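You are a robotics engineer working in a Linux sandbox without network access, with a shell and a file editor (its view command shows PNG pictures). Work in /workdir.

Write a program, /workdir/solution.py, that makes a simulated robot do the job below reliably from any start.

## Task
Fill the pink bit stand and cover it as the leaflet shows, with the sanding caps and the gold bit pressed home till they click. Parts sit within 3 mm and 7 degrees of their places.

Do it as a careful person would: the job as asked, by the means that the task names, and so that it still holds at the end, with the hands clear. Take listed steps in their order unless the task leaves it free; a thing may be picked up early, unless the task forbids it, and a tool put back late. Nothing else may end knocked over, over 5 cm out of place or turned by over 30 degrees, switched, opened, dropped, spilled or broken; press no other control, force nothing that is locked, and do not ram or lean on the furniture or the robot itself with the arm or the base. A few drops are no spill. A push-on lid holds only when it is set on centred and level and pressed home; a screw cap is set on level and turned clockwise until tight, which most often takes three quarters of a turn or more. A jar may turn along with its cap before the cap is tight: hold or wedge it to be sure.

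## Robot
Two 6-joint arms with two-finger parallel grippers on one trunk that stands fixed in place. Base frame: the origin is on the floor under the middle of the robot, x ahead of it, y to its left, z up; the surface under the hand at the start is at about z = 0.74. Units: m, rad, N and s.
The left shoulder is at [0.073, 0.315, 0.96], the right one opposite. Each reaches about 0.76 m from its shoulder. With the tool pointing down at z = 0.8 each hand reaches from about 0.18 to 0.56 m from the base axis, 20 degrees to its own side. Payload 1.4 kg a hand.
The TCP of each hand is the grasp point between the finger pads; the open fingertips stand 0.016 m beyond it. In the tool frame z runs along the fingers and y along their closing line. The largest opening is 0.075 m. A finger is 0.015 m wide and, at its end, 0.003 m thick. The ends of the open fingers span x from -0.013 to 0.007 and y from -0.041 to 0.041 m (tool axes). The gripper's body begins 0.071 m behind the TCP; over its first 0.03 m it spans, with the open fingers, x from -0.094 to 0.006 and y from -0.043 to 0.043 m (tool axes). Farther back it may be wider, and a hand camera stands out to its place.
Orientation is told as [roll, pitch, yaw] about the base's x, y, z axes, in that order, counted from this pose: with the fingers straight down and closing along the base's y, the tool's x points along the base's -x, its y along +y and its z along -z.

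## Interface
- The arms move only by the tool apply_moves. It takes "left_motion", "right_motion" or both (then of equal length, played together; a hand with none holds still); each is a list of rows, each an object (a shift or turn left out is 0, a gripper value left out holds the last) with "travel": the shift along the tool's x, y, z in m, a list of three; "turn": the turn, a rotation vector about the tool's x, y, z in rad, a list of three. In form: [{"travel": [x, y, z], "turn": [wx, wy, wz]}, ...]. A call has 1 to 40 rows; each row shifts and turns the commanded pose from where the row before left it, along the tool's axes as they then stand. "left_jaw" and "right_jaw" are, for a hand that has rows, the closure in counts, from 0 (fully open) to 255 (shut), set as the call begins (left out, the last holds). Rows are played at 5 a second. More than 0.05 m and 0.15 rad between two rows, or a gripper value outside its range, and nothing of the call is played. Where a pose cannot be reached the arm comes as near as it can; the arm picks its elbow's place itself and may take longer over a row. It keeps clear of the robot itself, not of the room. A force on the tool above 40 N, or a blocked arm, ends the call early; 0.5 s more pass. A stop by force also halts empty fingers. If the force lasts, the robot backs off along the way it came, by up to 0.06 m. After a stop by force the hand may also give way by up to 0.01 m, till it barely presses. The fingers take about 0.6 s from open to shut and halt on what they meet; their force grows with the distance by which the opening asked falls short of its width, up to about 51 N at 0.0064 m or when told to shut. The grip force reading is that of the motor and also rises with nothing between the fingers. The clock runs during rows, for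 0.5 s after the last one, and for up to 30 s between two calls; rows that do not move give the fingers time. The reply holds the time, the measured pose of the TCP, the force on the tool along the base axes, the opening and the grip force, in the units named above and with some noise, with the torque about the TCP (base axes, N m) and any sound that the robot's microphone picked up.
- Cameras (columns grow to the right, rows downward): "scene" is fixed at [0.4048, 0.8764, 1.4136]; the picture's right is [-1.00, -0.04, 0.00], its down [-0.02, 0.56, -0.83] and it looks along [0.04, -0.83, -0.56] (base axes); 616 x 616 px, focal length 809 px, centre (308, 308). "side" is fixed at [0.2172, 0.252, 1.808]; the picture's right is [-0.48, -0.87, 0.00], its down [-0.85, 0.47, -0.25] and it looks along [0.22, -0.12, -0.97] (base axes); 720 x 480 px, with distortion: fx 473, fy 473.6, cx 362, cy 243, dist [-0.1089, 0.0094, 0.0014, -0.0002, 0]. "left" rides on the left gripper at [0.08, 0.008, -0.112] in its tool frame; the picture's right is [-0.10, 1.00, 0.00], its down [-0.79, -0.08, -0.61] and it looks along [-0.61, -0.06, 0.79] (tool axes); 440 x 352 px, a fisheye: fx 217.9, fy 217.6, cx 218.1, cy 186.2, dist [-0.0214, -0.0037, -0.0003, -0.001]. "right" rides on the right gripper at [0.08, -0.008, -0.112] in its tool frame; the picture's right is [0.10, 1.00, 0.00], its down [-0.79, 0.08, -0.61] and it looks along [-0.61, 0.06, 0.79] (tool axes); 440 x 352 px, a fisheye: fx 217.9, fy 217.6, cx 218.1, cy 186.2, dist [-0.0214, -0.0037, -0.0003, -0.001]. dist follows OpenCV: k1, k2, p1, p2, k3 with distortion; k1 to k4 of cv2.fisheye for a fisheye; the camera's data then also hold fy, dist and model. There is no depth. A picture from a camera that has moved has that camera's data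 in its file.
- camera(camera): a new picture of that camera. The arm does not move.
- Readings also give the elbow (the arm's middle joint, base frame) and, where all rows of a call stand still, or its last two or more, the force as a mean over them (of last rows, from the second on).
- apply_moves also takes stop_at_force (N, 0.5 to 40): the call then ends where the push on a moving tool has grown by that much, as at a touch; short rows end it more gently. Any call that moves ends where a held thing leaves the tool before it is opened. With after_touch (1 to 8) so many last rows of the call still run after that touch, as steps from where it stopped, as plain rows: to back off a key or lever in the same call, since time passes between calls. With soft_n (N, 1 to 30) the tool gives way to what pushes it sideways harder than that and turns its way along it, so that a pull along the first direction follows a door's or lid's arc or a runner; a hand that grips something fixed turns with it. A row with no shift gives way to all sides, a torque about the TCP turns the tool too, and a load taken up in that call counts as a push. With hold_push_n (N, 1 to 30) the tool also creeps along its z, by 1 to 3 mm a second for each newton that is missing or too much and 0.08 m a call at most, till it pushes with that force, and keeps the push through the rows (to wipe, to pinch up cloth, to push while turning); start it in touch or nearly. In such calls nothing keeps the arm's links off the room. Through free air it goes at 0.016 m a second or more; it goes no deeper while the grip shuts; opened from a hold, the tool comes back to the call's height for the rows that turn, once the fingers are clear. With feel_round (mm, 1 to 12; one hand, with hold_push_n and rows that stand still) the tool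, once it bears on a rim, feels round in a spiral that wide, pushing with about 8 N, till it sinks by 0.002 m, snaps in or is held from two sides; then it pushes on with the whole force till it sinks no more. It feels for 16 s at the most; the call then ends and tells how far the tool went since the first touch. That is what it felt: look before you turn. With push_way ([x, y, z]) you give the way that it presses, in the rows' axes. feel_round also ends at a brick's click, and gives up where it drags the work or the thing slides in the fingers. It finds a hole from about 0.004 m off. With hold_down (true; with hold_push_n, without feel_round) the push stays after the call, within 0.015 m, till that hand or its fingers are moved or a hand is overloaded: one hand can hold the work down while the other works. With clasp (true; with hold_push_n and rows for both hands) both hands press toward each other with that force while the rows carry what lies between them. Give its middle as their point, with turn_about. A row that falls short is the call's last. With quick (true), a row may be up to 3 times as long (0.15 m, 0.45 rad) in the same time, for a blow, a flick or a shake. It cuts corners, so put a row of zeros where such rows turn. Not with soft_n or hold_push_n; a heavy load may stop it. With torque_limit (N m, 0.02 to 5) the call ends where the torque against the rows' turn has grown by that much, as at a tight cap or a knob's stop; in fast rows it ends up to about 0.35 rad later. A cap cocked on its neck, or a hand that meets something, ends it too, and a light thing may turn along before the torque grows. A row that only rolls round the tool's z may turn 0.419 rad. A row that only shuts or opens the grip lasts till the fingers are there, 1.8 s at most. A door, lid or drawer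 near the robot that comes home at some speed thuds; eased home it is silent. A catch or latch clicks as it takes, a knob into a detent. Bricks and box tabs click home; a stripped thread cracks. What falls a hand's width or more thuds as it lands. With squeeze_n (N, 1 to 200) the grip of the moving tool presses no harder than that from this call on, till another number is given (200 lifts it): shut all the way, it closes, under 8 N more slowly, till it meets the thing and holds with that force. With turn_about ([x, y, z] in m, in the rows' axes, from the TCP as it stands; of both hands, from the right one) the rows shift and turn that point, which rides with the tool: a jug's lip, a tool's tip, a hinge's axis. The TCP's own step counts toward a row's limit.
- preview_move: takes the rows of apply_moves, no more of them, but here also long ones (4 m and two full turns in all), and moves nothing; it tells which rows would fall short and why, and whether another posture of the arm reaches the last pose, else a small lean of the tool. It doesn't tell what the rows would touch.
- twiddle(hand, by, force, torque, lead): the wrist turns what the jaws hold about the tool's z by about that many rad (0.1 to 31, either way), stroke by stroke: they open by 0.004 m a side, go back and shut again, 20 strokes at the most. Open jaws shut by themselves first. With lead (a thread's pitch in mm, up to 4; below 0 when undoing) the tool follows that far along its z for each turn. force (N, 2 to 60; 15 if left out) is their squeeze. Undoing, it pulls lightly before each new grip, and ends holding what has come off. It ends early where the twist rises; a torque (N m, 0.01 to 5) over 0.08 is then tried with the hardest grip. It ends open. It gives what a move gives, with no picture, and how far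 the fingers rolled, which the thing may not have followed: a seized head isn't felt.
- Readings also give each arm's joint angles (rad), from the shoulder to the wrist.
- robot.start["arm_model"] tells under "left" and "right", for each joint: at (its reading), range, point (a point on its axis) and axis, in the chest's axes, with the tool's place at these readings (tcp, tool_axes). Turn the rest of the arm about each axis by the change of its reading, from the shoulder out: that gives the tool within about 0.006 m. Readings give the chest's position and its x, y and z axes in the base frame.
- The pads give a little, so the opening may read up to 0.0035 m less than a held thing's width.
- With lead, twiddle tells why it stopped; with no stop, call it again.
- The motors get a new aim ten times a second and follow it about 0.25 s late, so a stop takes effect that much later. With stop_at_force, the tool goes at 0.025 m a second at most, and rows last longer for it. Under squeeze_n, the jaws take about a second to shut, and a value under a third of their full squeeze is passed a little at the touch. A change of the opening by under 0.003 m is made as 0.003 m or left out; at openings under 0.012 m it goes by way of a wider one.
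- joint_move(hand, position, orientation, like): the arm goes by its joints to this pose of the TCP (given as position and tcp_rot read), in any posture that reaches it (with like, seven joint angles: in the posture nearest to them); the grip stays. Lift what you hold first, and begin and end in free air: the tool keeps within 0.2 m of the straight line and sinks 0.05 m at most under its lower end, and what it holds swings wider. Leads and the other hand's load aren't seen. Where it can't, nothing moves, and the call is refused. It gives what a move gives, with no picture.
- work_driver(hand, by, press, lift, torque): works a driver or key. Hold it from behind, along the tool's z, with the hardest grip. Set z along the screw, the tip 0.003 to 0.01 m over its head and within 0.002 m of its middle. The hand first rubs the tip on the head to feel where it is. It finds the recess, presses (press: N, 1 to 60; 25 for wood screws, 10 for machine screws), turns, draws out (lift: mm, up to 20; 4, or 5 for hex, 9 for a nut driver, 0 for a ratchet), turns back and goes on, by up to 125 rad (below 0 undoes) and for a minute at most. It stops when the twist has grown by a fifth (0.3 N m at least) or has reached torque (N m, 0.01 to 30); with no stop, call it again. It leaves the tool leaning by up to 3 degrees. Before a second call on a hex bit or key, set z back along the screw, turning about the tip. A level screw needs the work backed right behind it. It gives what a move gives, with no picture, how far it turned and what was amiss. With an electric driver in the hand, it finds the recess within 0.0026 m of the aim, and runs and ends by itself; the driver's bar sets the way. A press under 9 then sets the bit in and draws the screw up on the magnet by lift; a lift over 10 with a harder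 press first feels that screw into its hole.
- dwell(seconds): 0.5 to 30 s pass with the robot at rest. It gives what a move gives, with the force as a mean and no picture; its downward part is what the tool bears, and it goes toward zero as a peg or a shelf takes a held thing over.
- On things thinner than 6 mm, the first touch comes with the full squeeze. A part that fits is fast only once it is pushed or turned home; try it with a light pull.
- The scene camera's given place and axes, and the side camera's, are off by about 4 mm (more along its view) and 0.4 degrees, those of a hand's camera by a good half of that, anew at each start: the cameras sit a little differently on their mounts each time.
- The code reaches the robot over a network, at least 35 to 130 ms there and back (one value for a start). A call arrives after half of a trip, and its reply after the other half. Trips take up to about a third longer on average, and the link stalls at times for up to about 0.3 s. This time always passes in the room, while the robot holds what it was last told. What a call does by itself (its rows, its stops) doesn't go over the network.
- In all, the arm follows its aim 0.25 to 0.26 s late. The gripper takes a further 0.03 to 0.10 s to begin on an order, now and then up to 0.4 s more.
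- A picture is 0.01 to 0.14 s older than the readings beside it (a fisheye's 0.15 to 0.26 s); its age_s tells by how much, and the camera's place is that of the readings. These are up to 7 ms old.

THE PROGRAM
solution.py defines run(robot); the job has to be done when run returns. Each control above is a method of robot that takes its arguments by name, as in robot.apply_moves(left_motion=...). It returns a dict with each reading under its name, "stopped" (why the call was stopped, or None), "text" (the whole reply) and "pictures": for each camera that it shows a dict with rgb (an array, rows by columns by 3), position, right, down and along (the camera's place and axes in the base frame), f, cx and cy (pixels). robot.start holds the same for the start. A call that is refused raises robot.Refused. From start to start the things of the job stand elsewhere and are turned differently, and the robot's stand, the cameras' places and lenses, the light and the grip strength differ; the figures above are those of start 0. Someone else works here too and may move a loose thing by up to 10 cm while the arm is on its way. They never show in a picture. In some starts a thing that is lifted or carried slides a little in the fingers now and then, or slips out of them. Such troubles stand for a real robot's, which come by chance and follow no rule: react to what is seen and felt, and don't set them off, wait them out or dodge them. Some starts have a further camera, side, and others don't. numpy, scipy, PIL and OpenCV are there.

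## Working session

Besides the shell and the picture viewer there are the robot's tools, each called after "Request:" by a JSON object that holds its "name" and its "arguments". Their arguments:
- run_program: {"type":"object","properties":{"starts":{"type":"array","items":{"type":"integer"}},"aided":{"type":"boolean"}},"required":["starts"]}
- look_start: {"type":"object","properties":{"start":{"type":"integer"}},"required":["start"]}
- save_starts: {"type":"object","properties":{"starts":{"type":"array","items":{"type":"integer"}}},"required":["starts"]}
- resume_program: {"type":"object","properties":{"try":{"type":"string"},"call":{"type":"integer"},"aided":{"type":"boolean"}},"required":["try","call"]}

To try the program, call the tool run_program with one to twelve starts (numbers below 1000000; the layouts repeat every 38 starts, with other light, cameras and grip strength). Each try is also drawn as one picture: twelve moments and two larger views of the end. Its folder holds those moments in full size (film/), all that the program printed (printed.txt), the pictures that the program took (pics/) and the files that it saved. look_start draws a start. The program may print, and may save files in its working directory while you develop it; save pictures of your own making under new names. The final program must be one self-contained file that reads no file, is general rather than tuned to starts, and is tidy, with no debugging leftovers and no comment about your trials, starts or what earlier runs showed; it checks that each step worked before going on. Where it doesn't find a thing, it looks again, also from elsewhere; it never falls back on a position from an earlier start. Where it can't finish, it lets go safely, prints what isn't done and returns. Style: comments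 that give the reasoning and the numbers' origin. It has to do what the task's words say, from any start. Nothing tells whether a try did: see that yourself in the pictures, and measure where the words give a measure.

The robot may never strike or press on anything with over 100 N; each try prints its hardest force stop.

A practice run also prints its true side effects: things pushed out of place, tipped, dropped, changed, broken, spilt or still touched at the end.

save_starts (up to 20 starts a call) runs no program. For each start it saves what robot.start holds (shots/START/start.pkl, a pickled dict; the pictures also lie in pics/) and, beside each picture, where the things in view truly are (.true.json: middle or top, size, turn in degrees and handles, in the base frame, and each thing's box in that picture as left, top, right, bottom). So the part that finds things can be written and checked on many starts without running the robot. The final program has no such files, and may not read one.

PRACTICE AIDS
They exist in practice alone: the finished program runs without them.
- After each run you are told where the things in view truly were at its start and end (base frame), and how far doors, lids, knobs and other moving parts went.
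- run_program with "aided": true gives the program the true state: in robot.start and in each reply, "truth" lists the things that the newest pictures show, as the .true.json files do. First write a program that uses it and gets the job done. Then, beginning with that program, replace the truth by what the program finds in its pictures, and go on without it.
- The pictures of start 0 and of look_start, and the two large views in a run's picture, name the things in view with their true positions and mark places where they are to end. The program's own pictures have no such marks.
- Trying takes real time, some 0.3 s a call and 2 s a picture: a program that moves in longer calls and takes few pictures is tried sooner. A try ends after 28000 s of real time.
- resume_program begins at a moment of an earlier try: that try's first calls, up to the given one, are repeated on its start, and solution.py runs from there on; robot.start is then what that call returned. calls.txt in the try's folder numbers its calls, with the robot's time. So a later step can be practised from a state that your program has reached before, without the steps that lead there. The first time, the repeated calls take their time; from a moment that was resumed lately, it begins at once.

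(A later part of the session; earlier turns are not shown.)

```bash
cd /workdir; cat devkit.py exp_g.py build.py brief.sh show.sh stuck1.py; grep -n "draw\|SETBACK\|pin\|=====\|miss\|width" runs/038_start6/log.txt | head -120
```

```text
"""dev only: logging object DEV, given the solution's globals"""
import os,pickle,time,copy,traceback,numpy as np,cv2
np.set_printoptions(precision=1,suppress=True,linewidth=200)
def key(n): return n.replace(' polisher','').replace(' brush bit','').replace(' felt bit','').replace('sanding ','').replace('drill ','').replace('clear dust ','').replace('bit ','')
class Spy:
    def __init__(s,robot,D): s.r=robot; s.D=D; s.Refused=robot.Refused; s.start=robot.start; s.n=0; s.note(robot.start)
    def note(s,r):
        for t in r.get('truth',[]): s.D.T[key(t['name'])]=t; s.D.Tn[key(t['name'])]=s.n
        odd=[l for l in r.get('text','').splitlines() if l.startswith(('heard','stopped'))]
        if 'out of reach' in r.get('text',''): s.D.log('   <<<',[l[:400] for l in r['text'].splitlines() if 'reach' in l])
        if odd or r.get('stopped'): s.D.log('   <<',s.n,odd,r.get('stopped'))
        return r
    def camera(s,camera): s.n+=1; return s.note(s.r.camera(camera=camera))
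    def apply_moves(s,**k): s.n+=1; return s.note(s.r.apply_moves(**k))
    def dwell(s,**k): s.n+=1; return s.note(s.r.dwell(**k))
class Dev:
    def __init__(s,G):
        s.G=G; s.f=open('log.txt','a'); s.T={}; s.Tn={}; s.k=0; s.X=None; s.job=None; os.makedirs('views',exist_ok=True)
        s.start=int(os.getcwd().split('start')[-1]) if 'start' in os.getcwd() else -1
    def wrap(s,robot): s.spy=Spy(robot,s); s.T0=dict(s.T); return s.spy
    def log(s,*a):
        a=[round(float(x),2) if isinstance(x,(float,np.floating)) else x for x in a]
        print(*a,file=s.f,flush=True)
    def save(s,v,tag,**extra):
        rig=s.job.rig; d=dict(v.__dict__); d.pop('rgb'); d['shared']={}; d['raw']=cv2.imencode('.png',v.raw)[1]; d['free']=cv2.imencode('.png',v.free)[1]
        d.update(gain=rig.gain[v.camera].copy(),poses={h:rig.pose(h) for h in rig.q},openings={h:rig.opening(h) for h in rig.q},bodies={n:rig.tracker.body(n) for n in rig.tracker.anchor},
                 tag=tag,truth=dict(s.T),X=s.world(),call=s.spy.n,parts={n:(p.centre,p.axis) for n,p in s.job.parts.items()},**extra)
        s.k+=1; pickle.dump(d,open(f'views/{s.k:03d}.pkl','wb')); s.log(f'  [v{s.k} {tag} {v.camera[0]} {"".join(m[0] for m in v.marks)} call {s.spy.n}]')
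    def view(s,v,scene): s.save(v,'look')
    def snap(s,hand,tag,scene): s.save(s.job.rig.picture(hand),tag)
    def world(s):
        G=s.G; T=s.job.tracker
        if 'stand' in s.T and 'stand' in T.anchor and (s.X is None or s.k<16):
            st=s.T['stand']; S=T.body('stand')
            c=[G['flat_frame'](*st['centre'][:2],st['yaw']*G['DEG']+k*np.pi)@G['frame'](None,(-0.0243,0,0)) for k in (0,1)]
            St=min(c,key=lambda M:G['gap'](M,S)[1]); s.X=G['flat_frame'](S[0,3],S[1,3],np.arctan2(S[1,0],S[0,0]))@G['inverse'](St)
        return s.X
    def true(s,name):
        if name not in s.T or s.world() is None: return None
        t=s.T[name]; y=np.radians(t['yaw']+90); tl=np.radians(t['tilt'])
        return s.G['carry'](s.X,t['centre']),s.X[:3,:3]@np.array([np.cos(y)*np.sin(tl),np.sin(y)*np.sin(tl),np.cos(tl)]),t
    def fit(s,part,fit,scene):
        t=s.true(part.name); e=''
        if t: e=f'err {(part.point(part.length/2)-t[0])*1000} tilt {t[2]["tilt"]}'
        s.log('  fit',part.name,f'm{fit.merit:.2f}',(part.centre*1000).round().astype(int).tolist(),part.axis.round(2).tolist(),e)
    def plan(s,tag,part,p):
        if p.pose is None: return s.log(tag,part.name,'none')
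        s.log(tag,part.name,p.hand,f'risk {p.risk:.2f} slant {s.G["slant_of"](p.held)*57.3:.0f} w {p.width*1000:.1f} open {p.opening*1000:.0f} z',p.pose[:3,2].round(2).tolist(),'foot',p.held[:3,3]*1000,'h',s.G['height_of_hand'](p.pose[None],p.opening)*1000)
    def gauge(s,view,fits,grip,width):
        if view is None: return s.log('  gauge: no fingers')
        s.save(view,'gauge',expected=grip.held,width=width,fits=[(a,M,p.name) for a,M,p in fits])
        for a,M,p in fits: s.log('  gauge',p.name,round(a,2),'foot shift',(M[:3,3]-grip.held[:3,3])*1000,'swing',round((s.G['slant_of'](M)-s.G['slant_of'](grip.held))*57.3))
    def truth(s,part,job,foot): return ''
    def cover(s,tag,job):
        t=s.true('cover'); C=job.tracker.body('cover'); e=''
        if t: e=f'err {(s.G["carry"](C,(0,0,0.0375))-t[0])*1000} yaw {(np.degrees(np.arctan2(C[1,0],C[0,0])-np.arctan2(s.X[1,0],s.X[0,0]))-t[2]["yaw"]+90)%180-90:.1f} tilt {np.degrees(s.G["angle"](C[:3,2],(0,0,1))):.1f}/{t[2]["tilt"]}'
        s.log('  cover',tag,(C[:3,3]*1000).round(1).tolist(),e)
    def draw(s,job,ahead,drawn,tray):
        rig=job.rig; h=job.grip.hand; t=s.T.get(job.part.name,{}); G=s.G
        s.log('draw t',round(rig.reply['time_s']),'ahead',round(ahead*1000,1),'drawn',round(drawn*1000,1),'F',rig.reply[h+'_contact_force'],'pin',rig.push(G['OTHER'][h]),'op',rig.opening(h)*1000,'tilt',np.degrees(G['angle'](tray[:3,2],(0,0,1))),'true',t.get('centre'),t.get('tilt'),'ref',s.T.get('small mandrel',{}).get('centre'))
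def work(self):
    self.scene.survey()
    names=[n for n,p in self.parts.items() if p.centre is not None and self.wedged(p)]
    DEV.log('wedged',names); print('wedged',names)
    for name in names:
        for k in range(3):
            DEV.log("=====", name, k, "t", self.rig.reply["time_s"])
            if not attempt(self.install,self.parts[name]) and not persist(self.get_clear): persist(self.let_go)
            if name in self.done: break
Job.work=work
import sys,glob,re
mode=sys.argv[1]; text=''
for f in sorted(glob.glob('/workdir/src/[a-z]_*.py')):
    t=open(f).read(); t=re.sub(r'^from [a-z]_\w+ import \*\n','',t,flags=re.M); text+=t
text=re.sub(r'\n{4,}','\n\n\n',text)
if mode=='final':
    text=''.join(l for l in text.splitlines(True) if '#DEV' not in l); assert 'DEV' not in text
else:
    text+='''

import sys; sys.path.insert(0,'/workdir')
import devkit,traceback,time
DEV=devkit.Dev(globals())
_run=run
def run(robot):
    t0=time.process_time()
    try: _run(DEV.wrap(robot))
    except SystemExit: pass
    except Exception: DEV.log(traceback.format_exc()); print(traceback.format_exc()[-200:])
    print('t',round(DEV.job.rig.reply['time_s']),'cpu',round(time.process_time()-t0),'calls',DEV.spy.n,'views',DEV.k)
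'''+''.join(a+'\n' for a in sys.argv[2:])
open('/workdir/solution.py','w').write(text); compile(text,'s','exec'); print(len(text.splitlines()),'lines')
#!/bin/bash
# brief.sh RUN : one line per attempt
awk '/^=====/{if(l)print l; l=$0; sub(/===== /,"",l); next} /^take/{l=l" | take "$2" "($3~/left|right/?substr($3,1,1)" r"$5" s"$7:substr($4,1,1)" r"$6" s"$8)} /^lay/{l=l" lay"} /^pin/{l=l" pin"$2} /^draw/{n++; d=$7} /^  gauge|^!!!!!|^lay/{if(n)l=l" draw"n":"d; n=0} /^poke/{l=l" p"} /^again/{l=l" AGAIN"} /^seat/{l=l" seat"} /snap|click/{l=l" CLICK"} /left the tool/{if($0~/<</)l=l" SLIP"} /^!!!!!/{s=$0; sub(/!!!!! SETBACK (the )?/,"",s); l=l" !"substr(s,1,44)} END{print l}' /workdir/runs/$1/log.txt
#!/bin/bash
for r in runs/$1_*; do echo "== $r"; grep -v "^  \[v\|^  fit\|^lost" $r/log.txt | cut -c1-170 | head -${2:-40}; done
import json,glob,sys; sys.path.insert(0,'src')
from f_rig import *
from devkit import key
L={'orange':42,'blue':47,'green':42,'yellow':42,'pink':47,'white':42,'small mandrel':39,'medium mandrel':43,'large mandrel':48,'purple':43,'red':41}
for s in range(38):
    T={}
    for f in glob.glob(f'shots/{s}/pics/*.true.json'):
        for t in json.load(open(f))['things']: T[key(t['name'])]=t
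    sm=T['small mandrel']; R=flat_frame(*sm['centre'][:2],(sm['yaw']+90)*DEG)@frame(None,(-0.032,0.016,0)); row=[]
    for n,l in L.items():
        t=T.get(n)
        if t is None: continue
        p=carry(inverse(R),t['centre']); d=(p-TRAY_HOLES)[:,:2]; i=norm(d).argmin()
        if p[2]>0.017 and (norm(d[i])>0.0015 or t['tilt']>5): row.append(f"{n} at {(p*1000).round().astype(int).tolist()} off {(d[i]*1000).round().astype(int).tolist()} tilt {t['tilt']}")
        elif abs(p[0])<0.049 and abs(p[1])<0.0666 and p[2]<0.02: row.append(f"INSIDE {n} {(p*1000).round().astype(int).tolist()} tilt {t['tilt']}")
    print(s,R[:2,3].round(3),sm['yaw'],sm['tilt'],'; '.join(row))
21:  fit pink m0.66 [420, 130, 752] [-0.46, 0.89, 0.06] err [ 0.4  1.2 -0.7] tilt 90
33:===== green 0 t 84.5
40:pin 0.12 [-35.8 -19.3 -12.3] [ 0.4  0.7 -0.6]
59:miss [0.9 0.1 0.8] push -1.0
61:width 10.5 planned 12.0
64:draw t 150 ahead 0.0 drawn 0.0 F [5.3, 0.7, -0.2] pin 13.4 op 10.5 tilt 0.4 true [0.488, 0.173, 0.767] 0 ref [0.522, 0.175, 0.765]
67:draw t 152 ahead 0.3 drawn 0.2 F [-0.1, -0.2, -3.7] pin 13.2 op 10.5 tilt 0.52 true [0.488, 0.173, 0.767] 0 ref [0.522, 0.175, 0.765]
70:draw t 153 ahead 0.8 drawn 0.1 F [-1.2, 0.2, -7.0] pin 12.9 op 10.5 tilt 0.45 true [0.487, 0.174, 0.767] 0 ref [0.521, 0.177, 0.765]
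73:draw t 154 ahead 1.5 drawn 0.2 F [-1.9, 0.1, -7.4] pin 13.0 op 10.5 tilt 0.61 true [0.486, 0.175, 0.767] 1 ref [0.52, 0.18, 0.765]
76:draw t 155 ahead 1.3 drawn 0.4 F [-2.9, -0.3, -8.5] pin 12.8 op 10.5 tilt 0.41 true [0.485, 0.176, 0.767] 1 ref [0.519, 0.182, 0.765]
79:draw t 156 ahead 2.2 drawn 0.0 F [-12.4, 1.4, -8.1] pin 11.8 op 10.9 tilt 0.1 true [0.484, 0.178, 0.767] 1 ref [0.517, 0.189, 0.766]
82:draw t 164 ahead 2.2 drawn 2.0 F [-0.7, 0.4, -6.8] pin 11.2 op 10.9 tilt 0.1 true [0.483, 0.177, 0.768] 1 ref [0.515, 0.192, 0.765]
85:draw t 173 ahead 2.2 drawn 4.1 F [-0.1, 0.2, -9.8] pin 12.8 op 10.5 tilt 0.1 true [0.485, 0.175, 0.768] 2 ref [0.516, 0.189, 0.765]
88:draw t 181 ahead 2.2 drawn 5.9 F [1.0, 2.9, -3.4] pin 12.4 op 10.5 tilt 0.1 true [0.489, 0.174, 0.77] 8 ref [0.52, 0.186, 0.765]
91:draw t 190 ahead 2.2 drawn 7.6 F [4.4, 2.4, -3.5] pin 12.6 op 10.2 tilt 0.1 true [0.489, 0.174, 0.772] 8 ref [0.52, 0.186, 0.765]
94:draw t 198 ahead 2.2 drawn 8.2 F [4.5, 2.2, -2.4] pin 11.6 op 10.2 tilt 0.1 true [0.489, 0.174, 0.773] 8 ref [0.52, 0.186, 0.765]
97:draw t 206 ahead 2.2 drawn 9.8 F [4.3, 2.4, -3.3] pin 12.1 op 10.2 tilt 0.1 true [0.489, 0.173, 0.774] 8 ref [0.52, 0.186, 0.765]
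100:draw t 215 ahead 2.2 drawn 10.4 F [4.5, 2.6, -4.2] pin 12.0 op 10.2 tilt 0.1 true [0.489, 0.173, 0.775] 8 ref [0.52, 0.186, 0.765]
103:draw t 223 ahead 2.2 drawn 13.0 F [2.9, 0.8, -2.7] pin 12.3 op 10.9 tilt 0.1 true [0.489, 0.173, 0.776] 9 ref [0.52, 0.186, 0.765]
106:draw t 232 ahead 2.2 drawn 15.3 F [2.4, -0.2, -1.3] pin 12.5 op 10.9 tilt 0.1 true [0.489, 0.173, 0.778] 9 ref [0.52, 0.186, 0.765]
109:draw t 240 ahead 2.2 drawn 17.0 F [3.2, -1.1, -0.8] pin 12.9 op 10.9 tilt 0.1 true [0.489, 0.172, 0.78] 9 ref [0.52, 0.186, 0.765]
112:draw t 248 ahead 2.2 drawn 17.0 F [2.1, -0.8, -0.8] pin 12.4 op 10.9 tilt 0.1 true [0.489, 0.173, 0.78] 8 ref [0.52, 0.186, 0.765]
115:draw t 257 ahead 2.2 drawn 17.8 F [1.9, -0.8, -0.8] pin 12.2 op 10.9 tilt 0.1 true [0.489, 0.174, 0.781] 8 ref [0.52, 0.186, 0.765]
118:draw t 265 ahead 2.2 drawn 19.2 F [0.5, -0.3, -1.3] pin 12.6 op 10.9 tilt 0.1 true [0.488, 0.175, 0.782] 8 ref [0.52, 0.186, 0.765]
121:draw t 274 ahead 2.2 drawn 20.0 F [-0.3, -0.2, -0.8] pin 12.5 op 10.9 tilt 0.1 true [0.489, 0.175, 0.783] 8 ref [0.52, 0.186, 0.765]
124:draw t 282 ahead 2.2 drawn 20.7 F [-0.1, -0.5, -1.1] pin 11.9 op 10.9 tilt 0.1 true [0.489, 0.176, 0.784] 8 ref [0.52, 0.186, 0.765]
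127:draw t 291 ahead 2.2 drawn 21.3 F [3.7, -0.7, -0.2] pin 11.7 op 10.9 tilt 0.1 true [0.488, 0.176, 0.785] 8 ref [0.52, 0.186, 0.765]
130:draw t 299 ahead 2.2 drawn 23.1 F [-1.4, -0.3, -0.2] pin 12.6 op 10.9 tilt 0.1 true [0.489, 0.176, 0.786] 8 ref [0.52, 0.186, 0.765]
133:draw t 308 ahead 2.2 drawn 23.8 F [2.5, 0.1, -0.4] pin 12.2 op 10.9 tilt 0.1 true [0.489, 0.176, 0.787] 8 ref [0.52, 0.186, 0.765]
136:draw t 316 ahead 0.9 drawn 25.8 F [2.6, -0.3, -0.8] pin 10.9 op 10.9 tilt 1.31 true [0.488, 0.176, 0.788] 8 ref [0.52, 0.186, 0.765]
139:draw t 317 ahead 1.3 drawn 26.9 F [0.1, 0.3, -0.8] pin 12.4 op 10.9 tilt 0.78 true [0.488, 0.176, 0.789] 8 ref [0.52, 0.186, 0.765]
142:draw t 318 ahead 1.3 drawn 27.2 F [0.9, -0.2, -1.2] pin 11.7 op 10.9 tilt 0.91 true [0.488, 0.176, 0.789] 8 ref [0.52, 0.186, 0.765]
145:draw t 319 ahead 1.1 drawn 29.1 F [0.2, -0.1, -1.1] pin 11.8 op 10.9 tilt 0.67 true [0.488, 0.176, 0.791] 8 ref [0.52, 0.186, 0.765]
155:===== yellow 0 t 367.2
169:  fit pink m0.72 [424, 88, 746] [-0.93, 0.35, -0.1] err [-0.4  0.5  0. ] tilt 99
185:pin 0.49 [-36.3   6.  -11.7] [ 0.8  0.3 -0.5]
200:miss [ 0.  -0.6  0.3] push -3.0
202:width 10.5 planned 12.0
205:draw t 477 ahead -0.0 drawn 0.0 F [1.1, 0.2, 0.9] pin 15.3 op 10.5 tilt 0.23 true [0.464, 0.214, 0.768] 1 ref [0.514, 0.179, 0.765]
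208:draw t 478 ahead 0.8 drawn 0.0 F [0.2, -0.2, -4.7] pin 16.7 op 10.5 tilt 0.06 true [0.464, 0.214, 0.768] 1 ref [0.514, 0.179, 0.765]
211:draw t 479 ahead 1.3 drawn 0.0 F [0.1, 0.2, -5.8] pin 15.7 op 10.5 tilt 0.06 true [0.464, 0.213, 0.768] 0 ref [0.513, 0.177, 0.765]
214:draw t 480 ahead 1.6 drawn 0.4 F [0.6, -1.0, -8.7] pin 16.1 op 10.5 tilt 0.54 true [0.464, 0.212, 0.768] 0 ref [0.511, 0.174, 0.765]
217:draw t 489 ahead 0.8 drawn 5.1 F [2.4, -1.2, -3.6] pin 13.5 op 10.9 tilt 0.38 true [0.467, 0.213, 0.77] 1 ref [0.513, 0.175, 0.765]
220:draw t 490 ahead 1.3 drawn 5.6 F [4.7, -1.2, -7.7] pin 16.3 op 10.5 tilt 0.33 true [0.467, 0.213, 0.77] 1 ref [0.513, 0.175, 0.766]
223:draw t 491 ahead 1.3 drawn 5.8 F [4.3, -1.3, -11.0] pin 14.5 op 10.9 tilt 0.22 true [0.467, 0.213, 0.77] 1 ref [0.513, 0.175, 0.766]
226:draw t 499 ahead 1.0 drawn 8.0 F [4.5, -1.8, -8.2] pin 15.9 op 10.5 tilt 0.45 true [0.467, 0.216, 0.771] 1 ref [0.513, 0.177, 0.766]
229:draw t 500 ahead 1.6 drawn 8.5 F [5.1, -1.0, -10.3] pin 15.6 op 10.5 tilt 0.47 true [0.466, 0.216, 0.771] 1 ref [0.513, 0.177, 0.766]
232:draw t 509 ahead 1.1 drawn 12.2 F [3.3, -1.1, -7.7] pin 14.7 op 10.2 tilt 0.56 true [0.466, 0.219, 0.772] 1 ref [0.511, 0.179, 0.765]
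235:draw t 510 ahead 1.5 drawn 12.6 F [1.3, 0.3, -11.0] pin 13.9 op 10.5 tilt 0.56 true [0.465, 0.219, 0.772] 1 ref [0.512, 0.18, 0.766]
238:draw t 518 ahead 0.8 drawn 16.8 F [2.9, 0.0, -4.8] pin 14.7 op 10.5 tilt 0.61 true [0.465, 0.221, 0.774] 0 ref [0.51, 0.18, 0.765]
241:draw t 519 ahead 1.3 drawn 17.6 F [-2.5, 1.8, -8.9] pin 11.6 op 10.5 tilt 0.64 true [0.465, 0.22, 0.774] 0 ref [0.51, 0.18, 0.766]
244:draw t 520 ahead 1.4 drawn 18.6 F [0.5, -0.9, -6.0] pin 13.3 op 10.5 tilt 0.62 true [0.465, 0.22, 0.775] 0 ref [0.51, 0.18, 0.766]
247:draw t 521 ahead 1.3 drawn 19.9 F [-3.5, 2.0, -10.0] pin 12.3 op 10.5 tilt 0.62 true [0.465, 0.219, 0.775] 0 ref [0.509, 0.178, 0.765]
250:draw t 530 ahead 1.3 drawn 22.5 F [1.6, -1.5, -4.3] pin 12.5 op 10.5 tilt 0.55 true [0.465, 0.218, 0.776] 0 ref [0.508, 0.176, 0.765]
253:draw t 531 ahead 1.3 drawn 22.9 F [0.8, 0.5, -7.4] pin 13.6 op 10.5 tilt 0.46 true [0.465, 0.218, 0.776] 0 ref [0.508, 0.176, 0.766]
256:draw t 532 ahead 1.4 drawn 23.4 F [2.9, -1.1, -9.4] pin 14.0 op 10.5 tilt 0.39 true [0.465, 0.218, 0.776] 0 ref [0.507, 0.175, 0.765]
259:draw t 533 ahead 1.9 drawn 23.5 F [1.1, -0.1, -13.2] pin 13.8 op 10.2 tilt 0.49 true [0.465, 0.218, 0.776] 0 ref [0.507, 0.175, 0.765]
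262:draw t 541 ahead 1.6 drawn 24.5 F [4.4, -2.1, -7.6] pin 11.8 op 10.2 tilt 0.34 true [0.464, 0.217, 0.777] 0 ref [0.504, 0.172, 0.766]
265:draw t 550 ahead 1.9 drawn 25.3 F [3.9, -1.4, -9.6] pin 11.7 op 10.2 tilt 0.61 true [0.463, 0.216, 0.778] 0 ref [0.502, 0.17, 0.766]
268:draw t 558 ahead 1.8 drawn 26.3 F [-1.0, -0.1, -8.9] pin 13.4 op 10.2 tilt 0.73 true [0.462, 0.215, 0.779] 1 ref [0.499, 0.167, 0.766]
271:draw t 566 ahead 1.4 drawn 27.4 F [-1.5, -1.4, -9.6] pin 12.2 op 10.5 tilt 0.78 true [0.462, 0.215, 0.779] 1 ref [0.497, 0.166, 0.766]
274:draw t 568 ahead 1.6 drawn 27.6 F [-0.8, -0.9, -12.9] pin 12.3 op 10.5 tilt 0.71 true [0.462, 0.215, 0.779] 1 ref [0.497, 0.166, 0.766]
277:draw t 576 ahead 2.0 drawn 28.7 F [-2.2, -0.3, -11.6] pin 12.3 op 10.5 tilt 0.89 true [0.462, 0.215, 0.781] 1 ref [0.497, 0.166, 0.766]
279:!!!!! SETBACK the right arm stopped: out of reach
281:!!!!! SETBACK no clear way for the right hand
284:!!!!! SETBACK the left arm stopped: stopped in row 1 (left hand): the force on the tool passed its limit at 44 N (the readings are from after the stop); the commanded pose is now the measured one
287:===== yellow 1 t 620.3
296:miss [ 4.5 -2.8 -5.6] push 9.0
298:width 15.8 planned 12.0
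314:!!!!! SETBACK the yellow is not in its place
315:===== yellow 2 t 714.3
371:miss [-0.2 -0.  -0.1] push 2.0
373:width 10.5 planned 12.0
```

```bash
cd /workdir; ls exp_*; for r in 038_start12 038_start0; do echo == $r; grep "^draw\|SETBACK\|^pin\|=====\|^miss\|^width\|^take" runs/$r/log.txt | awk 'BEGIN{n=0} /^draw/{n++; if(n>8 && n%8) next} !/^draw/{n=0} {print}' | cut -c1-150; done
```

```text
exp_a.py
exp_b.py
exp_c.py
exp_common.py
exp_d.py
exp_e.py
exp_f.py
exp_g.py
== 038_start12
!!!!! SETBACK no clear way for the right hand
===== green 0 t 90.7
take green left risk 0.01 slant -1 w 12.0 open 31 z [0.0, 0.01, -1.0] foot [-1.8  0.  38. ] h [27.4]
pin 1.26 [  3.   22.6 -11.8] [ 0.8  0.4 -0.5]
miss [0.3 0.3 0.6] push -0.1
width 11.1 planned 12.0
draw t 131 ahead 0.0 drawn -0.0 F [2.0, -1.4, -0.1] pin 0.3 op 11.1 tilt 0.11 true [0.498, 0.231, 0.767] 2 ref [0.559, 0.29, 0.766]
draw t 132 ahead 0.0 drawn 1.3 F [0.0, 0.2, -0.4] pin -0.1 op 11.5 tilt 0.11 true [0.497, 0.231, 0.768] 0 ref [0.557, 0.29, 0.766]
draw t 133 ahead 0.0 drawn 3.6 F [-1.0, -0.6, -1.4] pin 0.1 op 11.1 tilt 0.11 true [0.498, 0.23, 0.769] 0 ref [0.556, 0.291, 0.766]
draw t 134 ahead 0.0 drawn 7.6 F [-1.4, -0.2, -3.2] pin -0.4 op 11.1 tilt 0.11 true [0.499, 0.229, 0.771] 1 ref [0.558, 0.29, 0.767]
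draw t 135 ahead 0.0 drawn 10.2 F [2.7, -2.2, -2.6] pin -0.5 op 11.5 tilt 0.11 true [0.498, 0.229, 0.772] 1 ref [0.561, 0.286, 0.766]
draw t 137 ahead 0.0 drawn 12.3 F [2.3, -0.8, -3.2] pin -0.1 op 11.1 tilt 0.11 true [0.498, 0.229, 0.771] 0 ref [0.559, 0.287, 0.766]
draw t 138 ahead 0.0 drawn 15.8 F [1.0, 0.0, -3.5] pin 1.0 op 11.1 tilt 0.11 true [0.5, 0.227, 0.772] 4 ref [0.564, 0.28, 0.767]
!!!!! SETBACK the left arm stopped: stopped in row 2 (left hand): the held thing left the tool; the commanded pose is now the measured one
===== green 1 t 140.8
take green left risk 0.01 slant -1 w 12.0 open 30 z [-0.0, -0.01, -1.0] foot [-1.9  0.  38. ] h [27.3]
pin 0.74 [ 28.9   1.1 -12.5] [ 0.4  0.8 -0.5]
miss [-1.8  0.  -0.1] push 0.4
width 10.5 planned 12.0
draw t 246 ahead 0.0 drawn 0.0 F [2.9, -1.3, 2.1] pin 0.4 op 10.5 tilt 1.03 true [0.492, 0.231, 0.767] 1 ref [0.56, 0.278, 0.765]
draw t 247 ahead 0.6 drawn 0.2 F [4.2, -0.1, -1.6] pin -1.5 op 10.5 tilt 1.15 true [0.49, 0.232, 0.767] 1 ref [0.557, 0.277, 0.766]
draw t 248 ahead 3.1 drawn 0.5 F [0.0, 0.4, -3.0] pin 0.7 op 10.5 tilt 0.78 true [0.49, 0.232, 0.769] 3 ref [0.558, 0.277, 0.767]
draw t 256 ahead 3.3 drawn 0.6 F [1.6, -1.2, -1.5] pin -0.4 op 10.5 tilt 0.93 true [0.49, 0.232, 0.769] 5 ref [0.557, 0.276, 0.767]
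draw t 265 ahead 3.6 drawn 0.7 F [-1.1, -0.3, -0.2] pin 0.1 op 10.9 tilt 0.75 true [0.492, 0.231, 0.77] 6 ref [0.56, 0.275, 0.768]
draw t 274 ahead 3.5 drawn 0.8 F [1.4, -0.4, -0.5] pin -0.2 op 10.7 tilt 0.82 true [0.491, 0.23, 0.77] 6 ref [0.559, 0.274, 0.768]
draw t 282 ahead 3.6 drawn -0.2 F [-0.1, -1.4, 0.0] pin -0.5 op 10.5 tilt 0.9 true [0.491, 0.23, 0.77] 6 ref [0.56, 0.274, 0.767]
draw t 291 ahead 2.4 drawn 0.7 F [-2.9, 0.2, 0.5] pin 0.3 op 10.5 tilt 1.06 true [0.491, 0.229, 0.77] 5 ref [0.559, 0.274, 0.767]
draw t 360 ahead 2.9 drawn 2.6 F [1.7, -0.4, -1.4] pin -0.1 op 10.7 tilt 0.87 true [0.491, 0.229, 0.772] 5 ref [0.559, 0.273, 0.767]
draw t 429 ahead 2.4 drawn 3.6 F [-2.3, 0.1, -0.1] pin 0.0 op 10.5 tilt 1.27 true [0.492, 0.229, 0.772] 5 ref [0.56, 0.273, 0.767]
draw t 498 ahead 2.7 drawn 4.8 F [2.3, -0.9, -1.4] pin 0.0 op 10.5 tilt 1.41 true [0.491, 0.23, 0.773] 4 ref [0.56, 0.274, 0.767]
draw t 566 ahead 2.6 drawn 5.6 F [0.1, -0.6, -0.9] pin 0.8 op 10.5 tilt 1.55 true [0.492, 0.23, 0.774] 4 ref [0.559, 0.274, 0.767]
draw t 636 ahead 3.4 drawn 7.0 F [2.7, -0.5, -2.1] pin 0.4 op 10.5 tilt 1.49 true [0.492, 0.231, 0.775] 4 ref [0.559, 0.274, 0.767]
draw t 704 ahead 3.5 drawn 7.6 F [2.8, 0.3, -2.0] pin -0.4 op 10.5 tilt 1.7 true [0.492, 0.231, 0.776] 4 ref [0.56, 0.274, 0.767]
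draw t 773 ahead 2.8 drawn 8.7 F [-2.2, -0.5, -0.9] pin 0.0 op 10.5 tilt 1.77 true [0.492, 0.231, 0.778] 4 ref [0.559, 0.274, 0.767]
draw t 842 ahead 2.9 drawn 9.4 F [0.4, -0.2, -1.1] pin -1.4 op 10.5 tilt 1.96 true [0.492, 0.231, 0.778] 3 ref [0.558, 0.274, 0.767]
draw t 911 ahead 2.6 drawn 11.9 F [-0.3, -0.4, -2.6] pin 0.3 op 10.5 tilt 1.29 true [0.493, 0.231, 0.78] 3 ref [0.559, 0.274, 0.767]
draw t 980 ahead 3.0 drawn 13.1 F [-1.4, -0.3, -2.1] pin -0.6 op 10.5 tilt 1.11 true [0.495, 0.23, 0.782] 3 ref [0.562, 0.273, 0.767]
draw t 1049 ahead 2.3 drawn 14.1 F [1.8, -0.2, -2.0] pin -0.1 op 10.5 tilt 1.82 true [0.493, 0.231, 0.782] 3 ref [0.562, 0.273, 0.766]
draw t 1118 ahead 2.8 drawn 14.1 F [1.0, -0.2, -2.9] pin -0.5 op 10.5 tilt 2.05 true [0.493, 0.231, 0.782] 3 ref [0.563, 0.273, 0.766]
draw t 1186 ahead 3.2 drawn 13.7 F [0.1, -0.5, -2.3] pin 0.5 op 10.5 tilt 2.23 true [0.492, 0.231, 0.782] 3 ref [0.563, 0.273, 0.766]
draw t 1255 ahead 3.2 drawn 14.1 F [1.0, -0.2, -2.5] pin 0.8 op 10.5 tilt 1.92 true [0.493, 0.231, 0.782] 3 ref [0.564, 0.274, 0.766]
draw t 1324 ahead 3.0 drawn 14.8 F [1.0, 0.0, -2.7] pin 0.0 op 10.5 tilt 1.6 true [0.492, 0.231, 0.783] 3 ref [0.565, 0.274, 0.766]
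draw t 1393 ahead 2.8 drawn 14.9 F [1.4, -0.3, -2.9] pin -0.5 op 10.5 tilt 1.56 true [0.493, 0.231, 0.783] 3 ref [0.567, 0.275, 0.766]
draw t 1461 ahead 3.4 drawn 15.0 F [-0.6, -0.3, -2.9] pin -0.4 op 10.5 tilt 1.58 true [0.493, 0.23, 0.784] 4 ref [0.567, 0.275, 0.767]
!!!!! SETBACK the green does not come out of the tray
===== green 2 t 1537.4
take green left risk 0.01 slant -2 w 12.0 open 34 z [-0.01, -0.04, -1.0] foot [-4.2  0.  35.4] h [38.8]
pin 0.64 [ 34.8   2.5 -26.4] [ 0.4  0.8 -0.5]
!!!!! SETBACK the green is no longer where it was
== 038_start0
===== orange 0 t 85.2
take orange left risk 0.01 slant 2 w 12.0 open 29 z [0.03, -0.01, -1.0] foot [-0.7  0.  38. ] h [27.1]
pin 0.1 [-33.4 -32.3 -11.5] [ 0.6  0.5 -0.6]
miss [-0.   0.5  0.2] push 1.5
width 11.0 planned 12.0
draw t 155 ahead 0.0 drawn -0.0 F [-3.6, 0.6, 1.4] pin 14.3 op 11.0 tilt 0.51 true [0.499, 0.293, 0.767] 5 ref [0.522, 0.221, 0.765]
draw t 156 ahead 0.8 drawn 0.3 F [-4.8, -2.2, 2.9] pin 13.9 op 11.6 tilt 0.91 true [0.501, 0.293, 0.767] 1 ref [0.523, 0.221, 0.765]
draw t 157 ahead 1.4 drawn 0.3 F [1.8, -0.1, -3.5] pin 12.6 op 11.6 tilt 0.94 true [0.503, 0.293, 0.767] 1 ref [0.523, 0.219, 0.766]
draw t 158 ahead 1.4 drawn 1.4 F [2.2, -0.7, -8.3] pin 11.8 op 10.8 tilt 1.01 true [0.505, 0.293, 0.767] 0 ref [0.523, 0.219, 0.766]
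draw t 159 ahead 1.4 drawn 2.5 F [3.9, -0.1, -5.1] pin 11.3 op 11.6 tilt 0.85 true [0.507, 0.293, 0.767] 0 ref [0.522, 0.219, 0.765]
draw t 160 ahead 1.6 drawn 4.4 F [2.6, -0.2, -2.9] pin 12.9 op 10.8 tilt 0.61 true [0.508, 0.293, 0.767] 3 ref [0.522, 0.219, 0.765]
draw t 168 ahead 1.1 drawn 7.9 F [0.1, 0.5, -2.7] pin 11.5 op 10.3 tilt 0.45 true [0.509, 0.297, 0.769] 5 ref [0.524, 0.224, 0.766]
draw t 170 ahead 0.9 drawn 8.3 F [-10.9, 3.3, -6.7] pin 11.9 op 10.3 tilt 0.26 true [0.509, 0.297, 0.769] 5 ref [0.524, 0.224, 0.766]
!!!!! SETBACK the left arm stopped: stopped in row 38 (left hand): the held thing left the tool; the commanded pose is now the measured one
===== orange 1 t 194.7
take orange left risk 0.02 slant -2 w 12.0 open 23 z [0.01, -0.04, -1.0] foot [-1.1  0.  38. ] h [27.3]
pin 0.12 [-46.7 -29.9 -11.6] [ 0.6  0.5 -0.6]
miss [ 0.5 -0.1  0.8] push -0.9
width 10.6 planned 12.0
draw t 316 ahead 0.0 drawn -0.0 F [0.1, 1.1, 0.1] pin 15.4 op 10.6 tilt 0.91 true [0.515, 0.292, 0.767] 1 ref [0.527, 0.218, 0.765]
draw t 317 ahead 1.4 drawn -0.1 F [-3.9, 0.6, -2.7] pin 15.5 op 10.6 tilt 0.78 true [0.514, 0.292, 0.768] 1 ref [0.527, 0.219, 0.766]
draw t 318 ahead 1.8 drawn -0.1 F [1.5, 0.2, -3.2] pin 15.8 op 10.4 tilt 0.71 true [0.514, 0.292, 0.768] 1 ref [0.527, 0.219, 0.766]
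draw t 327 ahead 3.0 drawn 0.2 F [-0.5, -0.1, -3.6] pin 16.2 op 10.6 tilt 0.39 true [0.514, 0.292, 0.77] 1 ref [0.526, 0.218, 0.766]
draw t 335 ahead 2.9 drawn 0.5 F [0.4, 0.6, -3.4] pin 16.5 op 10.4 tilt 0.27 true [0.514, 0.292, 0.77] 1 ref [0.526, 0.218, 0.766]
draw t 344 ahead 3.2 drawn 0.3 F [-0.3, 0.7, -2.7] pin 15.7 op 10.4 tilt 0.53 true [0.514, 0.292, 0.77] 1 ref [0.526, 0.218, 0.766]
draw t 352 ahead 3.2 drawn 0.4 F [-0.2, 0.3, -1.9] pin 14.8 op 10.4 tilt 0.65 true [0.514, 0.292, 0.77] 1 ref [0.526, 0.218, 0.766]
draw t 361 ahead 3.0 drawn 0.6 F [0.3, 0.3, -1.7] pin 15.9 op 10.4 tilt 0.57 true [0.514, 0.292, 0.77] 1 ref [0.526, 0.218, 0.766]
draw t 428 ahead 2.7 drawn 2.9 F [2.8, -0.6, -3.2] pin 15.4 op 10.4 tilt 0.65 true [0.515, 0.292, 0.771] 1 ref [0.526, 0.218, 0.766]
draw t 496 ahead 2.6 drawn 4.8 F [1.6, 0.9, -2.1] pin 16.6 op 10.4 tilt 0.54 true [0.515, 0.292, 0.773] 1 ref [0.526, 0.218, 0.766]
draw t 564 ahead 3.3 drawn 7.2 F [-1.2, -0.3, -1.8] pin 15.9 op 10.4 tilt 0.43 true [0.515, 0.292, 0.776] 1 ref [0.526, 0.218, 0.766]
draw t 631 ahead 2.5 drawn 9.1 F [-1.2, 0.9, -3.4] pin 15.8 op 10.4 tilt 0.54 true [0.515, 0.292, 0.777] 1 ref [0.525, 0.217, 0.766]
draw t 699 ahead 2.8 drawn 11.0 F [0.9, -0.2, -3.2] pin 15.9 op 10.4 tilt 0.62 true [0.515, 0.292, 0.779] 1 ref [0.525, 0.218, 0.766]
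draw t 767 ahead 3.1 drawn 12.6 F [-1.0, -1.3, -2.2] pin 15.5 op 10.4 tilt 0.6 true [0.514, 0.293, 0.781] 3 ref [0.524, 0.22, 0.766]
draw t 834 ahead 2.8 drawn 13.1 F [1.5, 1.1, -3.5] pin 15.2 op 10.4 tilt 0.57 true [0.515, 0.293, 0.781] 4 ref [0.52, 0.218, 0.766]
draw t 902 ahead 3.2 drawn 13.5 F [1.8, 0.0, -2.3] pin 14.4 op 10.4 tilt 0.6 true [0.515, 0.292, 0.782] 4 ref [0.517, 0.217, 0.766]
draw t 969 ahead 2.5 drawn 13.9 F [3.1, -0.1, -4.6] pin 13.3 op 10.4 tilt 0.56 true [0.515, 0.293, 0.782] 4 ref [0.516, 0.216, 0.766]
draw t 1037 ahead 3.0 drawn 13.8 F [0.2, -0.5, -2.0] pin 11.7 op 10.4 tilt 0.51 true [0.515, 0.294, 0.782] 4 ref [0.515, 0.216, 0.766]
draw t 1105 ahead 3.1 drawn 14.1 F [-0.1, 1.5, -4.5] pin 11.0 op 10.4 tilt 0.3 true [0.515, 0.293, 0.783] 4 ref [0.514, 0.215, 0.766]
draw t 1172 ahead 2.8 drawn 14.5 F [0.4, -0.5, -3.0] pin 10.6 op 10.4 tilt 0.11 true [0.515, 0.293, 0.783] 4 ref [0.513, 0.215, 0.766]
draw t 1240 ahead 3.6 drawn 14.7 F [-0.7, -0.7, -2.9] pin 10.0 op 10.4 tilt 0.37 true [0.515, 0.293, 0.784] 4 ref [0.512, 0.214, 0.766]
draw t 1308 ahead 1.8 drawn 16.5 F [2.6, 0.0, -1.3] pin 10.9 op 10.6 tilt 0.59 true [0.514, 0.293, 0.784] 4 ref [0.511, 0.212, 0.766]
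!!!!! SETBACK how the orange is held is not to be seen
===== orange 2 t 1401.5
take orange left risk 0.06 slant 52 w 12.0 open 31 z [-0.11, 0.59, -0.8] foot [24.2  0.  31.4] h [1.6]
miss [ 0.4 -0.7 -1. ] push 7.0
width 10.6 planned 12.0
```

```bash
cd /workdir; for r in runs/037_*; do echo == $r; grep "^draw\|SETBACK\|^pin\|=====\|^miss\|^width\|^take" $r/log.txt | awk 'BEGIN{n=0} /^draw/{n++; if(n>4 && n%5) next} !/^draw/{n=0} {print}' | cut -c1-130 | head -24; done; grep -n "TRAY" src/c_marks.py src/a_base.py | head
```

```text
== runs/037_start2
===== green 0 t 86.6
take green left risk 0.02 slant -10 w 12.0 open 26 z [0.03, 0.17, -0.98] foot [-6.1  0.  37.4] h [27.]
pin 0.15 [-44.5  30.  -12.1] [ 0.8  0.2 -0.5]
miss [0.2 0.3 0. ] push 1.4
width 10.5 planned 12.0
draw t 147 ahead 0.0 drawn 0.0 F [-3.5, 2.0, -0.1] pin 13.8 op 10.5 tilt 0.91 true [0.494, 0.178, 0.768] 0 ref [0.522, 0.174, 0.76
draw t 148 ahead 0.6 drawn -0.1 F [0.8, 0.0, -1.8] pin 14.5 op 10.5 tilt 1.09 true [0.494, 0.178, 0.768] 0 ref [0.522, 0.174, 0.76
draw t 149 ahead 1.1 drawn -0.2 F [-0.6, 1.7, -5.1] pin 14.2 op 10.5 tilt 1.1 true [0.494, 0.178, 0.768] 0 ref [0.522, 0.174, 0.76
draw t 150 ahead 1.2 drawn 0.0 F [-0.4, 0.4, -6.7] pin 13.3 op 10.5 tilt 1.02 true [0.494, 0.178, 0.768] 0 ref [0.522, 0.174, 0.76
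draw t 151 ahead 1.9 drawn 0.1 F [5.2, -1.7, -7.9] pin 13.7 op 10.5 tilt 1.07 true [0.494, 0.178, 0.768] 1 ref [0.522, 0.174, 0.76
draw t 193 ahead 2.0 drawn 3.3 F [1.2, 0.8, -11.0] pin 12.5 op 10.5 tilt 1.33 true [0.494, 0.178, 0.771] 1 ref [0.523, 0.174, 0.76
draw t 235 ahead 2.6 drawn 6.8 F [4.0, -0.5, -11.3] pin 13.0 op 10.5 tilt 1.03 true [0.494, 0.177, 0.775] 1 ref [0.523, 0.174, 0.7
draw t 277 ahead 2.0 drawn 10.4 F [1.7, 1.4, -10.6] pin 11.8 op 10.5 tilt 1.05 true [0.494, 0.176, 0.778] 1 ref [0.523, 0.173, 0.7
draw t 320 ahead 2.4 drawn 13.2 F [2.9, -0.3, -9.7] pin 12.5 op 10.5 tilt 1.19 true [0.493, 0.174, 0.781] 1 ref [0.522, 0.171, 0.7
!!!!! SETBACK no clear way for the right hand
!!!!! SETBACK no clear way for the right hand
!!!!! SETBACK no clear way for the right hand
!!!!! SETBACK no clear way for the right hand
===== green 1 t 362.1
!!!!! SETBACK no clear way for the right hand
===== green 2 t 362.1
!!!!! SETBACK no clear way for the right hand
===== pink 0 t 362.1
!!!!! SETBACK no clear way for the right hand
== runs/037_start35
===== blue 0 t 94.4
take blue left risk 0.01 slant -0 w 12.0 open 30 z [-0.0, 0.0, -1.0] foot [-1.6  0.  37.9] h [27.3]
pin 0.19 [-64.1 -85.5 -15.4] [ 0.4  0.6 -0.7]
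miss [-0.6  0.2  0.1] push 1.1
width 10.5 planned 12.0
draw t 158 ahead 0.0 drawn 0.0 F [2.6, 0.4, 0.7] pin 14.0 op 10.5 tilt 0.59 true [0.516, 0.347, 0.769] 1 ref [0.523, 0.276, 0.765]
draw t 159 ahead 0.4 drawn -0.0 F [-1.2, 0.3, -3.2] pin 15.0 op 10.5 tilt 0.83 true [0.516, 0.348, 0.77] 1 ref [0.523, 0.276, 0.76
draw t 160 ahead 1.8 drawn 0.2 F [-1.2, 0.5, -4.1] pin 14.2 op 10.5 tilt 0.57 true [0.516, 0.348, 0.771] 1 ref [0.524, 0.275, 0.76
draw t 169 ahead 1.2 drawn 2.8 F [-0.8, 1.3, -3.9] pin 12.0 op 10.5 tilt 0.95 true [0.523, 0.348, 0.77] 5 ref [0.525, 0.273, 0.765
draw t 170 ahead 1.2 drawn 3.2 F [-1.7, 0.2, -5.0] pin 12.6 op 10.5 tilt 0.33 true [0.523, 0.349, 0.771] 5 ref [0.525, 0.273, 0.76
draw t 198 ahead 2.2 drawn 7.3 F [2.9, 0.8, -5.7] pin 12.4 op 10.5 tilt 0.33 true [0.524, 0.348, 0.775] 5 ref [0.526, 0.272, 0.766
draw t 218 ahead 1.4 drawn 13.4 F [2.3, 0.1, -8.3] pin 11.9 op 10.5 tilt 0.79 true [0.522, 0.347, 0.776] 3 ref [0.521, 0.269, 0.76
draw t 253 ahead 2.0 drawn 17.0 F [4.7, 1.5, -6.5] pin 11.9 op 10.5 tilt 0.88 true [0.523, 0.346, 0.779] 2 ref [0.521, 0.264, 0.76
draw t 296 ahead 2.4 drawn 20.0 F [3.6, 1.8, -6.3] pin 11.5 op 10.5 tilt 0.9 true [0.521, 0.346, 0.782] 1 ref [0.52, 0.264, 0.766]
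draw t 338 ahead 1.5 drawn 23.6 F [5.0, 0.1, -6.5] pin 11.0 op 10.2 tilt 1.29 true [0.52, 0.345, 0.785] 1 ref [0.519, 0.263, 0.766
src/c_marks.py:23:TRAY_TOP = 20 * MM
src/c_marks.py:25:TRAY_BOXES = [Box((-0.0858, -0.0668, 0), (0.0662, 0.0668, 0.0055), "tray"),
src/c_marks.py:27:TRAY_COLOUR = np.array([68.0, 77.0, 84.0])
src/c_marks.py:28:TRAY_HOLES = grid(np.arange(-1, 2) * 0.032, np.arange(-1.5, 2) * 0.032, TRAY_TOP).reshape(-1, 3)
src/c_marks.py:115:    holes = [ring_edges(hole, 2.7 * MM, -LIGHT, 6) for hole in TRAY_HOLES]
src/c_marks.py:116:    return Edges.join(holes + [outline(TRAY_BOXES, eye, -tint(WOOD, TRAY_COLOUR))])
src/c_marks.py:120:    return outline([PLATE_BOX], eye, -tint(WOOD, TRAY_COLOUR), step=6 * MM)
src/c_marks.py:283:    score, M = find_shape([(view, votes)], 0.012, TRAY_BOXES[0], filled, np.arange(-12, 13, 3) * DEG, (-0.05, 0.5))
```

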